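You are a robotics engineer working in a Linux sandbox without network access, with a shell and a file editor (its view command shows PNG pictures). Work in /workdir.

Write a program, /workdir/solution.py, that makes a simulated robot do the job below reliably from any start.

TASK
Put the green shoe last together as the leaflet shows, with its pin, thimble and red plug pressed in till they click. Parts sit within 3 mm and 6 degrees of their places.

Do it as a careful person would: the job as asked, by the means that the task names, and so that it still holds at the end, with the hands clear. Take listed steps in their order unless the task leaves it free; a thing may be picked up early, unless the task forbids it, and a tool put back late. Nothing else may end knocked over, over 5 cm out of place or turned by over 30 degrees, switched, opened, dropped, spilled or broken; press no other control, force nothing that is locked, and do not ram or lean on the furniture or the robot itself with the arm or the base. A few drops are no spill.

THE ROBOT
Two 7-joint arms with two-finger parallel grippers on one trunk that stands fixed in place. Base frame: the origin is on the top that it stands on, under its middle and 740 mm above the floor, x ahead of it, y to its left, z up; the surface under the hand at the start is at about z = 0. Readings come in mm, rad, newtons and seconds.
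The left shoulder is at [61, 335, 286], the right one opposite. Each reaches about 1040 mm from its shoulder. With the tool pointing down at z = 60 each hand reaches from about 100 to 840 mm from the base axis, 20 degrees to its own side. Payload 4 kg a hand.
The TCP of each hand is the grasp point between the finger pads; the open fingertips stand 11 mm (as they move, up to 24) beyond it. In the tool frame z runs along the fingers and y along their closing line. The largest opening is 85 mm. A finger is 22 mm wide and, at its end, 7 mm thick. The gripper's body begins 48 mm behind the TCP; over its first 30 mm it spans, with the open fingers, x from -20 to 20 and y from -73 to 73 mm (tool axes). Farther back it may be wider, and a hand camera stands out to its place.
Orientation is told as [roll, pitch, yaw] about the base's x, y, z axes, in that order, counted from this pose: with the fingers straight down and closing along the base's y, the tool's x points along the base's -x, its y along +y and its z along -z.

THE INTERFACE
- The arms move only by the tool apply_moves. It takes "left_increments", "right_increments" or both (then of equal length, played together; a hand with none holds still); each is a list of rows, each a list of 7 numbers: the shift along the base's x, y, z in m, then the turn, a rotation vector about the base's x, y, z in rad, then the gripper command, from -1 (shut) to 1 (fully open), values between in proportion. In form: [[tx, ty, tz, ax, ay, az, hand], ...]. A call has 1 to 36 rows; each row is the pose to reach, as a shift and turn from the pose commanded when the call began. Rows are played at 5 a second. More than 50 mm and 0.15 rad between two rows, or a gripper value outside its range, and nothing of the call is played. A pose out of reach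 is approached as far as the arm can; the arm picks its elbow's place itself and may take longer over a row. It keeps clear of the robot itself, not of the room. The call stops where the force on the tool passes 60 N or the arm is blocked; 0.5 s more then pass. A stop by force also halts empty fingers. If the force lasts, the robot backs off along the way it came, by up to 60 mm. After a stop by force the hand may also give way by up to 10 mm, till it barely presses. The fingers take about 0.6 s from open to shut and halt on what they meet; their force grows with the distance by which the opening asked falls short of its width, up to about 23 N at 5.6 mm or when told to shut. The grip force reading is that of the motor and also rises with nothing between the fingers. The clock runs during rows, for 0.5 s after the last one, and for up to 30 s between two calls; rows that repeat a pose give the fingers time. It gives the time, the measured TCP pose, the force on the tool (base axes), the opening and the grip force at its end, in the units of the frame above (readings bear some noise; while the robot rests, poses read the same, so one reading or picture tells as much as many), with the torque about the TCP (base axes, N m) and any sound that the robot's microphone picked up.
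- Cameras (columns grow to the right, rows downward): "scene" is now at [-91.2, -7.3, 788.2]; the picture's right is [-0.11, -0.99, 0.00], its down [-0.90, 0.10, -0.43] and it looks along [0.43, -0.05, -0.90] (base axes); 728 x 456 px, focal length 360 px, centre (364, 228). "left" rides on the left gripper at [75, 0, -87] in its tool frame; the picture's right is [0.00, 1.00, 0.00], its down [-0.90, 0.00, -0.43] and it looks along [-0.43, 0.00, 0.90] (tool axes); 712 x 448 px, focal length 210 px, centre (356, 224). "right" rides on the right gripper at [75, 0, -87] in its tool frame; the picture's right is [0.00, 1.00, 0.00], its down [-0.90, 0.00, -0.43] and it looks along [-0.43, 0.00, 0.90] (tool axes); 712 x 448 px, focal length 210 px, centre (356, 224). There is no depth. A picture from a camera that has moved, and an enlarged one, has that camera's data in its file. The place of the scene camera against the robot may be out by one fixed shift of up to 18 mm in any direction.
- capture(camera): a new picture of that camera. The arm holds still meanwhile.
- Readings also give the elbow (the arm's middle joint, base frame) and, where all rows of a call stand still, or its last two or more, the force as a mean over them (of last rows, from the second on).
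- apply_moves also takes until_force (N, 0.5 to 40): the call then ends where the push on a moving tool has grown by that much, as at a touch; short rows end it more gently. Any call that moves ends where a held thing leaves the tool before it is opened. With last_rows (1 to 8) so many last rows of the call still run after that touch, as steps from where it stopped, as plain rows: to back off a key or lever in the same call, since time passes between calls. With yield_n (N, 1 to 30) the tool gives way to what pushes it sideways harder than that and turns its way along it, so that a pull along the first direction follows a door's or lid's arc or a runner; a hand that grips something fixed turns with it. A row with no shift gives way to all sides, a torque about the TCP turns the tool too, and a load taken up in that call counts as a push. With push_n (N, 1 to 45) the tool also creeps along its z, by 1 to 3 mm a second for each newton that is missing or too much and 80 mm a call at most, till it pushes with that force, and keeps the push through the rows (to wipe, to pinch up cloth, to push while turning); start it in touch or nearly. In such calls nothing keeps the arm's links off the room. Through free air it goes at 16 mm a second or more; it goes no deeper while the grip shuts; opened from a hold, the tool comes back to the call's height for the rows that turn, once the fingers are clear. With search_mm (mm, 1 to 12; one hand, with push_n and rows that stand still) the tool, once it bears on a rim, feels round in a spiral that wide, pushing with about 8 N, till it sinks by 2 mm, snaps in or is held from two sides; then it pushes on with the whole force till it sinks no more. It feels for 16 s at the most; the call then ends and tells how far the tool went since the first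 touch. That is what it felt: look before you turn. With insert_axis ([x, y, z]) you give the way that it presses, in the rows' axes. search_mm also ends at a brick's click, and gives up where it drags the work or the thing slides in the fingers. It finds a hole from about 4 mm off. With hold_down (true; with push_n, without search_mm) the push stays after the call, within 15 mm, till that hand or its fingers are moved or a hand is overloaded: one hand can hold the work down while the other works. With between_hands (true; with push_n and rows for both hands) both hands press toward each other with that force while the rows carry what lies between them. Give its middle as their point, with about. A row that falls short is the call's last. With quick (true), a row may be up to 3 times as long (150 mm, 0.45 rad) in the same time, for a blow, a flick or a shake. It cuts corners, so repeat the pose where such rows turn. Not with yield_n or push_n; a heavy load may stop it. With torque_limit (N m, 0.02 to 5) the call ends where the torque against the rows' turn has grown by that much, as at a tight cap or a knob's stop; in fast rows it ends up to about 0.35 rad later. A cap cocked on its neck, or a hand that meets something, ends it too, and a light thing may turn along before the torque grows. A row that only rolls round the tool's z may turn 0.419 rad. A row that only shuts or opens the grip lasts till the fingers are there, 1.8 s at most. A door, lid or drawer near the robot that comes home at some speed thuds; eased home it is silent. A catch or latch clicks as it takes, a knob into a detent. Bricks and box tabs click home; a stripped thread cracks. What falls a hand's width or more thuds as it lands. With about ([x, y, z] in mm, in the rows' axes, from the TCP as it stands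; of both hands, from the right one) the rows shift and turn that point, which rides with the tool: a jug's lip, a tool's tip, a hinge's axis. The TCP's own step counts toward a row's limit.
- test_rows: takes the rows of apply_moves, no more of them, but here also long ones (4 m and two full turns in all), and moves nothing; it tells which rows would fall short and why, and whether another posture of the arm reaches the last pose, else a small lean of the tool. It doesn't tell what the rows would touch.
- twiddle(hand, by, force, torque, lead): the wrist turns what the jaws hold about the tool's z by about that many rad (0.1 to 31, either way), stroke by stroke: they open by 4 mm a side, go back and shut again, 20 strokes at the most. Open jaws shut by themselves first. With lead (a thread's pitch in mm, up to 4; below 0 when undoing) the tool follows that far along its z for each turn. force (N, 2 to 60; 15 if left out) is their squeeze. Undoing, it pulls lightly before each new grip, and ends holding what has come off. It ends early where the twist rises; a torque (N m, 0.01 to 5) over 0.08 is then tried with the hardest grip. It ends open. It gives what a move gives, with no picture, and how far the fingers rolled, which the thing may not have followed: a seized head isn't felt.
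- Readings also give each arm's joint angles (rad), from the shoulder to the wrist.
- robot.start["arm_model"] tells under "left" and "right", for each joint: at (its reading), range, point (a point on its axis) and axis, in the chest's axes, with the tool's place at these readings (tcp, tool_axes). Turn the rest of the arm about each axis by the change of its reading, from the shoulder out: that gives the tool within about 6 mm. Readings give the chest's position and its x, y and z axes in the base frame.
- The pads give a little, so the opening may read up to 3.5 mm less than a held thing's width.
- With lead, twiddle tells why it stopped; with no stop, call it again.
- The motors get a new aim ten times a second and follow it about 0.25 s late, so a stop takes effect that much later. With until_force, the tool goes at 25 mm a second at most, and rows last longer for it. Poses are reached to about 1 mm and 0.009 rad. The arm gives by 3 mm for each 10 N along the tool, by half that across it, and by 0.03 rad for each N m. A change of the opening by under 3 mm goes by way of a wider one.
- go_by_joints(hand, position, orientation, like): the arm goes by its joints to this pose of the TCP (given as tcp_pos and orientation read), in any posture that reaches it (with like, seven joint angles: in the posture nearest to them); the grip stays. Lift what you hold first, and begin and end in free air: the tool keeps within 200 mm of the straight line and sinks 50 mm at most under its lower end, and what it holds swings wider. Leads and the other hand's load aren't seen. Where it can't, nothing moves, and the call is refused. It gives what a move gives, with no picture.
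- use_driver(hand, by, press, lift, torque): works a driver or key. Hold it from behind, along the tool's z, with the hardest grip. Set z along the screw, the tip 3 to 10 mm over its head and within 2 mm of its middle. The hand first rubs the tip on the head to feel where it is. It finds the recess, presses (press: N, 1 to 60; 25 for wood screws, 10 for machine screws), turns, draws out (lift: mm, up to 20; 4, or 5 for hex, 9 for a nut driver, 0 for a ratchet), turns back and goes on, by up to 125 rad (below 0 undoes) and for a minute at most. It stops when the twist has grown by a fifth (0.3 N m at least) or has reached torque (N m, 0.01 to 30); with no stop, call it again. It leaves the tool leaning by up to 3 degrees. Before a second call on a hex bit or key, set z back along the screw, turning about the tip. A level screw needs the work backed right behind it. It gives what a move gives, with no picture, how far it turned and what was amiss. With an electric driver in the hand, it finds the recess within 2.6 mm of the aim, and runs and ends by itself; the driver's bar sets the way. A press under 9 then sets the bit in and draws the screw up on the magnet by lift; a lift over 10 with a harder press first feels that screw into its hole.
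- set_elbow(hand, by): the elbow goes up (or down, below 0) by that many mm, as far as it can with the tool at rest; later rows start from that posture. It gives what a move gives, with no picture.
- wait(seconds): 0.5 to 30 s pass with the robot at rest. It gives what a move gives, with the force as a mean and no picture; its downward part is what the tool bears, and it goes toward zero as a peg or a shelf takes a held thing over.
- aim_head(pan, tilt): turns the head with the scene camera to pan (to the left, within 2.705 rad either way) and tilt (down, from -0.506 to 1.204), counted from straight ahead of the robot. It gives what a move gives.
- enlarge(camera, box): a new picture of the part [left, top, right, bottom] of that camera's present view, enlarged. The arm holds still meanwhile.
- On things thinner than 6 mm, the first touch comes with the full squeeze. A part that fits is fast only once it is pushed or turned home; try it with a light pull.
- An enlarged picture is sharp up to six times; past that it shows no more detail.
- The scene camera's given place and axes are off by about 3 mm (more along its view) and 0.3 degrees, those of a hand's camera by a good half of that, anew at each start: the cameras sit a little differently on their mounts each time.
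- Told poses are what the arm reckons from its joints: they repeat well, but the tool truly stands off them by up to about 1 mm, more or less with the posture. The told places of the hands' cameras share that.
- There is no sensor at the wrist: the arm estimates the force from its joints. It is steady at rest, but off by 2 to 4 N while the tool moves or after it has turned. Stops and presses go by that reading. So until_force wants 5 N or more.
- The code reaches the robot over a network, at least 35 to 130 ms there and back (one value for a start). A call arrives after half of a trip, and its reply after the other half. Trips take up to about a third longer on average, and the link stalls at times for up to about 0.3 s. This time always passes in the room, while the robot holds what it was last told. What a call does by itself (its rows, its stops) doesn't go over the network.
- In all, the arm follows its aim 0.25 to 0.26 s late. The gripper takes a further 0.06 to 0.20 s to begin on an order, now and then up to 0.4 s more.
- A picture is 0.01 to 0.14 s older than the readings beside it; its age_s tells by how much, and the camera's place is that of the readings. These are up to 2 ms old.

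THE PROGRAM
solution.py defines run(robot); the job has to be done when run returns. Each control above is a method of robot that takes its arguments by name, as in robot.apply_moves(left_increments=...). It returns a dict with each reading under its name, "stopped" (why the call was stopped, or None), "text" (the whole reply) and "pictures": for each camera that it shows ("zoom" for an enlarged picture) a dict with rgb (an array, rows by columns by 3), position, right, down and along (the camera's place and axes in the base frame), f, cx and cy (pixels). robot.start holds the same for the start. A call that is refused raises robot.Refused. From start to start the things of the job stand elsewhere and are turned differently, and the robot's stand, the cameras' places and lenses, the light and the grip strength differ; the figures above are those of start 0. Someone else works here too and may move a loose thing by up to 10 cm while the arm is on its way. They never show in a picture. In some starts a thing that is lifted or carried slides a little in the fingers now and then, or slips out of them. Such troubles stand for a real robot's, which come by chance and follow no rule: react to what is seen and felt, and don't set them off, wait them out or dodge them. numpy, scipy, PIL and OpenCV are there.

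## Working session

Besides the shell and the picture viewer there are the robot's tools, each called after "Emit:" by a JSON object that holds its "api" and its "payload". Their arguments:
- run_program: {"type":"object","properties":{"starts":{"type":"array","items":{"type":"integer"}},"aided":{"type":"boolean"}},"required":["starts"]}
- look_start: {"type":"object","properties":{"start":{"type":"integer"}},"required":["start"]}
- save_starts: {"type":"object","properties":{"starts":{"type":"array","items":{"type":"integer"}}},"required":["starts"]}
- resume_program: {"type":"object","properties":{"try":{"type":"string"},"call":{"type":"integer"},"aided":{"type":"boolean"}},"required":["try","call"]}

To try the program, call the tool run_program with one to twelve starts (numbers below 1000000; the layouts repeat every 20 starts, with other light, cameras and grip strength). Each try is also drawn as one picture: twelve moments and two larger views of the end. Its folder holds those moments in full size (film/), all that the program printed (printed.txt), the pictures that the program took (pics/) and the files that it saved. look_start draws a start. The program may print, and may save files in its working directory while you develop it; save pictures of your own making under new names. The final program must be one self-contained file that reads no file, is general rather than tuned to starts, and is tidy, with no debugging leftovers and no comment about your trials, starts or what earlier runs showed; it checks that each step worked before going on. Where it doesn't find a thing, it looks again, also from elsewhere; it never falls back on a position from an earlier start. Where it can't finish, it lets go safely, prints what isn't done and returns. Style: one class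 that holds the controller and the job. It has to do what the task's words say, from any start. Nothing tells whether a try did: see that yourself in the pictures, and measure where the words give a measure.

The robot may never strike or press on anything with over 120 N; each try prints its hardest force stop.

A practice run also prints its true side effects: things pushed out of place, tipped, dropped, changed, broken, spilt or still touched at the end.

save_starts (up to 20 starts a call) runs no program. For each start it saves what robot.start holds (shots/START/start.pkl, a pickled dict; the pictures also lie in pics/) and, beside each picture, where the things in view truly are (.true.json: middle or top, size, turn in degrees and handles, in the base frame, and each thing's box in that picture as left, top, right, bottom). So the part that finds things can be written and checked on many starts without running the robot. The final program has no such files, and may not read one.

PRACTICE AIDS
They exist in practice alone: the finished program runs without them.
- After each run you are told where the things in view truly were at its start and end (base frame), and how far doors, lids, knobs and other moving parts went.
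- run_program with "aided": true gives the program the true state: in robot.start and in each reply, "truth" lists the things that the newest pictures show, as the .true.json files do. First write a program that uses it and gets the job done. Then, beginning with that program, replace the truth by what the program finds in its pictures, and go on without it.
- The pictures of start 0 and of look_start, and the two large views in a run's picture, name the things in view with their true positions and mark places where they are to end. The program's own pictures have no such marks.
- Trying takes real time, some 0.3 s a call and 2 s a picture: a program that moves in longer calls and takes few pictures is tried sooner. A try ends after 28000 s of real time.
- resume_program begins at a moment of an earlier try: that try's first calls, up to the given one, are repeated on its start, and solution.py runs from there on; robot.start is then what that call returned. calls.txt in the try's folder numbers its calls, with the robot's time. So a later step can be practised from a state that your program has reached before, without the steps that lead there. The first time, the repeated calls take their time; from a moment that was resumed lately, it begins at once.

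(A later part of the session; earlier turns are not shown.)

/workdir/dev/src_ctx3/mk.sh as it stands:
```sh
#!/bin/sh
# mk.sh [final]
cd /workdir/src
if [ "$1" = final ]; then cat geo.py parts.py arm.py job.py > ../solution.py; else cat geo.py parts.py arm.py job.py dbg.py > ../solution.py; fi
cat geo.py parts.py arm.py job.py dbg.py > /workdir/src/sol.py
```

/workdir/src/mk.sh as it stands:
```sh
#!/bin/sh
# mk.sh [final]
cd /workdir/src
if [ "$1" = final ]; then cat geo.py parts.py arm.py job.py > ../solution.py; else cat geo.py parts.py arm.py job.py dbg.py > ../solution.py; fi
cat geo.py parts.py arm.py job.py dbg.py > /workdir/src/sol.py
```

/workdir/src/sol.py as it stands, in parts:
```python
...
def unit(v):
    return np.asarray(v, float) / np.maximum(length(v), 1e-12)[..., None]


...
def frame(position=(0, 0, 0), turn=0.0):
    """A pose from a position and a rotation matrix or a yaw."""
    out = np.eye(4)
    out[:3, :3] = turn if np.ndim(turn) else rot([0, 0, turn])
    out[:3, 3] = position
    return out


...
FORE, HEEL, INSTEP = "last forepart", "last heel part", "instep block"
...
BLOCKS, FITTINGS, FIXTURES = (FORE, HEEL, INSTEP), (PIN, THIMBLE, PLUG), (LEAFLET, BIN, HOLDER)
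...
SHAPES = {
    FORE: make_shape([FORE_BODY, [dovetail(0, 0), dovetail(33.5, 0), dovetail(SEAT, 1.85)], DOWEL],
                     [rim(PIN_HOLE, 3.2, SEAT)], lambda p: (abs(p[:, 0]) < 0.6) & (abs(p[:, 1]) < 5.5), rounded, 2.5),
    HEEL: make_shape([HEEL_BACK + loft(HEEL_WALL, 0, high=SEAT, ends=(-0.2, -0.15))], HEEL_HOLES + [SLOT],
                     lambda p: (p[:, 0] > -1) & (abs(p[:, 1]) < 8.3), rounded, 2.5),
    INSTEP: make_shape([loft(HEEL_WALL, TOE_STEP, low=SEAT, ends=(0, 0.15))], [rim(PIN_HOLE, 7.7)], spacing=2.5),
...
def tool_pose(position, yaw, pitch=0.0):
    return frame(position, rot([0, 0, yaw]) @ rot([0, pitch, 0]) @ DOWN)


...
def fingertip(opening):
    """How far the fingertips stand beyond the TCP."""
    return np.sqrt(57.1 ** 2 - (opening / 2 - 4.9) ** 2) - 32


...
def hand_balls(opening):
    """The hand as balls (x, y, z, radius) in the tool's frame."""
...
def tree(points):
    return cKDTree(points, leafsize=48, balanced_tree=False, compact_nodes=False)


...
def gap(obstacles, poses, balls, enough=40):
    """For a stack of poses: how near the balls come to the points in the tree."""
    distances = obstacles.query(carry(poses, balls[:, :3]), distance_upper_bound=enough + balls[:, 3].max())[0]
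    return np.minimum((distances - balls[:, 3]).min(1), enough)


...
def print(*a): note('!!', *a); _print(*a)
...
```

Emit:
{"api": "run_program", "payload": {"starts": [41,57,55,58], "aided": true}}

```text
start 41: the program ran to its end; ended at 224 s after 179 calls; force stops 0; side effects: none; picture: runs/015_start41/film.png
truly, at the start (base frame, mm): last forepart middle [265.0, -20.0, 23.0], turned 54.0 degrees; last heel part middle [446.0, 115.0, 39.0], turned 89.0 degrees; instep block middle [308.0, 247.0, 21.0], turned -56.0 degrees; lock pin middle [429.0, -39.0, 17.0], turned 148.0 degrees; steel thimble middle [263.0, -303.0, 16.0], turned 26.0 degrees; size plug middle [419.0, -348.0, 7.0], turned -76.0 degrees; leaflet middle [603.0, 5.0, 133.0], turned -90.0 degrees; fittings holder middle [376.0, -220.0, 8.0], turned -90.0 degrees; parts bin middle [601.0, -425.0, 63.0], turned -94.0 degrees
truly, at the end (base frame, mm): last forepart middle [265.0, -20.0, 23.0], turned 54.0 degrees; last heel part middle [446.0, 115.0, 39.0], turned 89.0 degrees; instep block middle [279.0, 250.0, 21.0], turned -75.0 degrees; lock pin middle [429.0, -39.0, 17.0], turned 148.0 degrees; steel thimble middle [263.0, -303.0, 16.0], turned 26.0 degrees; size plug middle [419.0, -348.0, 7.0], turned -76.0 degrees; fittings holder middle [376.0, -220.0, 8.0], turned -90.0 degrees; parts bin middle [601.0, -425.0, 63.0], turned -94.0 degrees; leaflet middle [603.0, 5.0, 133.0], turned -90.0 degrees
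skip (-8, 0, 39) 0.0
skip (-8, 0, 39) 0.0
FAIL (-8, 0, 39) -30.0 1 the instep block is not between the fingers
FAIL (-8, 0, 39) -30.0 1 the instep block is not between the fingers
ok (-8, 0, 39) 20.0 0 [44.4, 44.4, 44.4]
skip (-17, 0, 38) 0.0
skip (-17, 0, 38) 0.0
ok (-17, 0, 38) -30.0 1 [48.4, 48.4, 48.4]
ok (-17, 0, 38) -30.0 1 [48.4, 48.4, 48.4]
ok (-17, 0, 38) 20.0 0 [48.4, 48.4, 48.4]
DONE 0 t 224.4 calls 179 cpu 32

start 57: the program ran to its end; ended at 225 s after 180 calls; force stops 0; side effects: none; picture: runs/015_start57/film.png
truly, at the start (base frame, mm): last forepart middle [263.0, -86.0, 23.0], turned -33.0 degrees; last heel part middle [274.0, 161.0, 39.0], turned 113.0 degrees; instep block middle [280.0, 333.0, 21.0], turned 92.0 degrees; steel thimble middle [462.0, -168.0, 16.0], turned -9.0 degrees; leaflet middle [497.0, 101.0, 133.0], turned -97.0 degrees; fittings holder middle [276.0, -220.0, 8.0], turned -90.0 degrees; parts bin middle [501.0, -425.0, 63.0], turned -94.0 degrees
truly, at the end (base frame, mm): last forepart middle [263.0, -86.0, 23.0], turned -33.0 degrees; last heel part middle [274.0, 161.0, 39.0], turned 113.0 degrees; instep block middle [302.0, 315.0, 21.0], turned 70.0 degrees; lock pin middle [140.0, 46.0, 17.0], turned -64.0 degrees; steel thimble middle [462.0, -168.0, 16.0], turned -9.0 degrees; size plug middle [155.0, 90.0, 7.0], turned 124.0 degrees; leaflet middle [497.0, 101.0, 133.0], turned -97.0 degrees; parts bin middle [501.0, -425.0, 63.0], turned -94.0 degrees; fittings holder middle [276.0, -220.0, 8.0], turned -90.0 degrees
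skip (-8, 0, 39) 0.0
skip (-8, 0, 39) 0.0
FAIL (-8, 0, 39) -30.0 1 the instep block is not between the fingers
FAIL (-8, 0, 39) -30.0 1 the instep block is not between the fingers
ok (-8, 0, 39) 20.0 0 [43.8, 43.8, 43.8]
skip (-17, 0, 38) 0.0
skip (-17, 0, 38) 0.0
ok (-17, 0, 38) -30.0 1 [48.3, 48.3, 48.3]
ok (-17, 0, 38) -30.0 1 [48.6, 48.6, 48.6]
ok (-17, 0, 38) 20.0 0 [47.9, 47.9, 47.9]
DONE 0 t 225.3 calls 180 cpu 33

start 55: the program ran to its end; ended at 209 s after 184 calls; force stops 0; side effects: none; picture: runs/015_start55/film.png
truly, at the start (base frame, mm): last forepart middle [291.0, -70.0, 23.0], turned -138.0 degrees; last heel part middle [376.0, 112.0, 39.0], turned -35.0 degrees; instep block middle [237.0, 247.0, 21.0], turned -25.0 degrees; lock pin middle [433.0, -138.0, 17.0], turned -152.0 degrees; steel thimble middle [461.0, -233.0, 16.0], turned -160.0 degrees; size plug middle [281.0, -226.0, 7.0], turned 82.0 degrees; leaflet middle [623.0, -80.0, 133.0], turned -90.0 degrees; fittings holder middle [376.0, -320.0, 8.0], turned -90.0 degrees
truly, at the end (base frame, mm): last forepart middle [291.0, -70.0, 23.0], turned -138.0 degrees; last heel part middle [376.0, 112.0, 39.0], turned -35.0 degrees; instep block middle [155.0, 244.0, 21.0], turned -21.0 degrees; lock pin middle [433.0, -138.0, 17.0], turned -152.0 degrees; steel thimble middle [461.0, -233.0, 16.0], turned -160.0 degrees; size plug middle [281.0, -226.0, 7.0], turned 82.0 degrees; fittings holder middle [376.0, -320.0, 8.0], turned -90.0 degrees; parts bin middle [601.0, -525.0, 63.0], turned -94.0 degrees
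skip (-8, 0, 39) 0.0
skip (-8, 0, 39) 0.0
ok (-8, 0, 39) -30.0 1 [48.4, 48.4, 48.4]
ok (-8, 0, 39) -30.0 1 [48.4, 48.4, 48.4]
FAIL (-8, 0, 39) 20.0 0 the instep block is not where it was seen
skip (-17, 0, 38) 0.0
skip (-17, 0, 38) 0.0
ok (-17, 0, 38) -30.0 1 [48.4, 48.4, 48.4]
ok (-17, 0, 38) -30.0 1 [48.7, 48.7, 48.7]
skip (-17, 0, 38) 20.0
DONE 0 t 206.2 calls 184 cpu 51

start 58: the program ran to its end; ended at 295 s after 210 calls; force stops 0; side effects: none; picture: runs/015_start58/film.png
truly, at the start (base frame, mm): last forepart middle [337.0, -93.0, 23.0], turned 47.0 degrees; last heel part middle [282.0, 84.0, 39.0], turned 13.0 degrees; instep block middle [425.0, 68.0, 21.0], turned 3.0 degrees; lock pin middle [451.0, -142.0, 17.0], turned -29.0 degrees; steel thimble middle [181.0, -191.0, 16.0], turned 8.0 degrees; parts bin middle [601.0, -525.0, 63.0], turned -94.0 degrees; leaflet middle [623.0, -80.0, 133.0], turned -90.0 degrees; fittings holder middle [376.0, -320.0, 8.0], turned -90.0 degrees
truly, at the end (base frame, mm): last forepart middle [337.0, -93.0, 23.0], turned 47.0 degrees; last heel part middle [282.0, 84.0, 39.0], turned 13.0 degrees; instep block middle [431.0, 3.0, 21.0], turned 13.0 degrees; lock pin middle [451.0, -142.0, 17.0], turned -29.0 degrees; steel thimble middle [181.0, -191.0, 16.0], turned 8.0 degrees; size plug middle [210.0, -235.0, 7.0], turned 72.0 degrees; leaflet middle [623.0, -80.0, 133.0], turned -90.0 degrees; fittings holder middle [376.0, -320.0, 8.0], turned -90.0 degrees; parts bin middle [601.0, -525.0, 63.0], turned -94.0 degrees
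ok (-8, 0, 39) 0.0 1 [47.6, 47.6, 47.6]
ok (-8, 0, 39) 0.0 1 [46.8, 46.8, 46.8]
skip (-8, 0, 39) -30.0
skip (-8, 0, 39) -30.0
FAIL (-8, 0, 39) 20.0 0 the instep block is not where it was seen
ok (-17, 0, 38) 0.0 1 [48.0, 48.0, 48.0]
ok (-17, 0, 38) 0.0 1 [47.6, 47.6, 46.4]
ok (-17, 0, 38) -30.0 0 [47.2, 47.2, 47.2]
ok (-17, 0, 38) -30.0 0 [46.8, 46.8, 46.8]
ok (-17, 0, 38) 20.0 0 [48.4, 48.4, 48.4]
DONE 0 t 295.4 calls 210 cpu 31
```

```bash
cd /workdir/src; ./mk.sh; grep -h "load" ../runs/015_start*/trace.txt | cut -c1-100 | awk 'NR%2==0' | head -24; cat > x3.py <<'E'
from sol import *
from scipy.spatial import ConvexHull
for name in BLOCKS:
    S=SHAPES[name]; T=S.triangles; vol=np.linalg.det(T)/6; com=(T.sum(1)/4*vol[:,None]).sum(0)/vol.sum()
    print(name,'vol',vol.sum()/1000,'com',com.round(1))
    H=ConvexHull(S.corners)
    # descend on the support function from many directions
    rng=np.random.default_rng(0); D=unit(rng.normal(size=(1500,3))); P=S.corners[H.vertices]-com
    for step in np.geomspace(0.05,0.0005,300):
        far=P[(D@P.T).argmax(1)]; g=far-D*np.sum(far*D,1)[:,None]; D=unit(D-step*unit(g))
    out=[]
    for d in D:
        for o in out:
            if o[0]@d>0.995: o[1]+=1;break
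        else: out.append([d,1])
    for d,n in sorted(out,key=lambda o:-o[1]): print('  down',d.round(2),'share',round(n/15,1),'h',(P@d).max().round(1))
for z in (6,9,12,15,18,24):
    for x in (-66,-72):
        h=tool_pose((x,4.8,z),-0.04,0)@frame((0,0,-fingertip(58.5)))
        print(z,x,[gap(tree(SHAPES[HEEL].cloud),h[None],b).round(1) for b in (hand_balls(85),hand_balls(70),hand_balls(56)[hand_balls(56)[:,2]<-20])])
E
python3 x3.py
```

```text
  [77/24] load l instep bl 0.90 moved [-0.4 -0.2  0.1] [ 0.   0.1 -0. ] at [287.6 256.2 -35.9]
  [99/30] load l instep bl 0.81 moved [ 0.1  0.1 -2.2] [-0.2 -0.5 -0.4] at [278.1 259.7 -16.6]
  [130/37] load l instep bl 0.91 moved [ 0.1 -0.1 -0.1] [0.4 0.2 0.1] at [274.7 258.6 -10.7]
  [153/42] load l instep bl 0.91 moved [-0.  -0.1  0.1] [ 0.4  0.1 -0. ] at [275.8 256.9 -10.7]
  [176/47] load l instep bl 0.89 moved [ 0.1  0.1 -0.2] [-0.   0.1  0.2] at [277.9 255.1 -11.1]
  [70/28] load l instep bl 0.91 moved [0.  0.1 0.3] [-0.2 -0.1  0.2] at [228.9 247.  -10. ]
  [94/36] load l instep bl 0.90 moved [-0.1 -0.1  0.5] [ 0.1 -0.4 -0.2] at [229.9 247.3 -10.5]
  [148/59] load l instep bl 0.89 moved [-0.1 -0.4  0.4] [ 0.7  0.1 -0.5] at [145.5 244.7 -11.2]
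  [172/67] load l instep bl 0.90 moved [0.1 0.1 0.1] [-0.1  0.2  0.2] at [146.2 243.  -11. ]
  [81/26] load l instep bl 0.90 moved [ 1.6 -1.1 -0.1] [-0.  -0.1 -0.3] at [295.4 317.5 -36.1]
  [104/32] load l instep bl 0.86 moved [-0.8 -0.8 -3.1] [-0.3 -0.1  0.8] at [302.8 305.9 -15.6]
  [134/39] load l instep bl 0.91 moved [ 0.1 -0.1 -0.2] [ 0.3  0.  -0.2] at [304.3 308.4 -11.2]
  [155/44] load l instep bl 0.89 moved [-0.1 -0.1 -0.3] [ 0.5 -0.2  0. ] at [303.5 309.3 -10.8]
  [177/49] load l instep bl 0.85 moved [0.1 0.1 0.2] [-0.2  0.1 -0.1] at [301.5 308.  -11.5]
  [52/16] load l instep bl 0.90 moved [0.1 0.3 0.5] [-0.4  0.3  0.3] at [420.6  62.8 -11. ]
  [73/21] load l instep bl 0.84 moved [ 0.2  0.8 -1.3] [-3.3  0.6 -0.4] at [419.6  63.5 -12.6]
  [116/32] load r instep bl 0.89 moved [-0.1 -0.   0. ] [ 0.1 -0.2  0. ] at [425.6  -4.  -11.1]
  [138/37] load r instep bl 0.89 moved [ 0.3  1.4 -2.9] [-4.  -1.6 -1. ] at [427.4  -5.7 -14.3]
  [161/42] load l instep bl 0.98 moved [ 0.1 -0.4  0.1] [-0.3 -0.3 -1.1] at [426.2  -4.9 -10.8]
  [184/47] load l instep bl 0.99 moved [-0.  -0.   0.2] [ 0.1 -0.3  0. ] at [427.   -3.6 -11.1]
  [207/52] load l instep bl 0.84 moved [-0.   0.2  0.2] [-0.2  0.2  0.2] at [424.4  -4.9 -10.3]
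last forepart vol 229.35208607539687 com [46.   5.7 16.2]
  down [ 0.  0. -1.] share 34.9 h 16.2
  down [0.23 0.   0.97] share 21.8 h 25.0
  down [ 0.25 -0.69  0.68] share 21.8 h 28.3
  down [0.22 0.68 0.7 ] share 16.1 h 29.9
  down [-0.27  0.95 -0.14] share 3.1 h 37.9
  down [-1.  0. -0.] share 1.5 h 64.0
  down [0.25 0.52 0.82] share 0.7 h 29.7
  down [0.25 0.21 0.95] share 0.1 h 27.7
  down [0.26 0.34 0.91] share 0.1 h 28.9
last heel part vol 330.1619574999999 com [-58.6   3.3  32.2]
  down [0.09 0.97 0.21] share 33.5 h 28.6
  down [-0.03 -0.98  0.2 ] share 33.0 h 26.9
  down [-0.  0. -1.] share 15.8 h 32.2
  down [0.8  0.   0.61] share 6.2 h 48.8
  down [0. 0. 1.] share 5.8 h 45.9
  down [1. 0. 0.] share 2.5 h 58.5
  down [-1.  0. -0.] share 2.0 h 50.4
  down [-0.76  0.    0.65] share 0.6 h 57.4
  down [-0.02 -0.4  -0.92] share 0.1 h 39.6
  down [ 0.07  1.   -0.06] share 0.1 h 32.1
  down [-0.03 -0.55 -0.84] share 0.1 h 40.8
  down [ 0.07  0.92 -0.4 ] share 0.1 h 38.1
  down [-0.05 -0.98 -0.18] share 0.1 h 32.2
  down [-0.04 -0.76 -0.65] share 0.1 h 40.2
  down [-0.04 -0.99  0.1 ] share 0.1 h 27.6
instep block vol 75.97437120833331 com [-3.5  1.  49.7]
  down [ 0.  0. -1.] share 28.9 h 13.7
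  down [0.46 0.   0.89] share 26.1 h 15.4
  down [ 0.17 -0.92  0.36] share 15.9 h 20.4
  down [-0.05  0.96  0.28] share 12.4 h 21.9
  down [-1. -0. -0.] share 11.0 h 28.5
  down [0.19 0.76 0.62] share 1.0 h 22.1
  down [0.34 0.49 0.81] share 0.6 h 20.7
  down [ 0.29 -0.81  0.51] share 0.5 h 21.0
  down [0.3  0.58 0.76] share 0.5 h 21.2
  down [0.08 0.87 0.48] share 0.4 h 22.3
  down [ 0.37 -0.68  0.63] share 0.3 h 21.0
  down [ 0.47 -0.13  0.87] share 0.3 h 17.1
  down [ 0.41 -0.57  0.71] share 0.3 h 20.6
  down [ 0.46 -0.3   0.84] share 0.3 h 18.9
  down [-0.07  1.    0.04] share 0.2 h 25.1
  down [ 0.44 -0.44  0.78] share 0.2 h 20.0
  down [0.42 0.25 0.88] share 0.1 h 18.6
  down [-0.06  0.78 -0.62] share 0.1 h 28.7
  down [-0.04  0.54 -0.84] share 0.1 h 25.5
  down [-0.07  0.99 -0.12] share 0.1 h 27.2
  down [-0.06  0.85 -0.52] share 0.1 h 29.1
  down [0.03 0.92 0.4 ] share 0.1 h 22.2
  down [-0.01  0.12 -0.99] share 0.1 h 16.6
  down [-0.02  0.3  -0.95] share 0.1 h 20.8
  down [0.24 0.69 0.68] share 0.1 h 21.8
  down [-0.2  -0.   -0.98] share 0.1 h 19.2
  down [-0.68 -0.   -0.73] share 0.1 h 29.5
  down [-0.05  0.68 -0.73] share 0.1 h 27.6
6 -66 [array([-4.4]), array([-4.4]), array([-4.4])]
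6 -72 [array([-4.4]), array([-4.4]), array([-4.4])]
9 -66 [array([-1.4]), array([-1.4]), array([-1.4])]
9 -72 [array([-1.4]), array([-1.4]), array([-1.4])]
12 -66 [array([1.6]), array([1.6]), array([0.1])]
12 -72 [array([1.6]), array([1.6]), array([0.6])]
15 -66 [array([4.6]), array([4.6]), array([0.9])]
15 -72 [array([4.6]), array([4.6]), array([1.5])]
18 -66 [array([7.6]), array([5.2]), array([2.])]
18 -72 [array([7.6]), array([4.7]), array([2.6])]
24 -66 [array([13.6]), array([6.]), array([6.4])]
24 -72 [array([13.6]), array([5.7]), array([6.7])]
```

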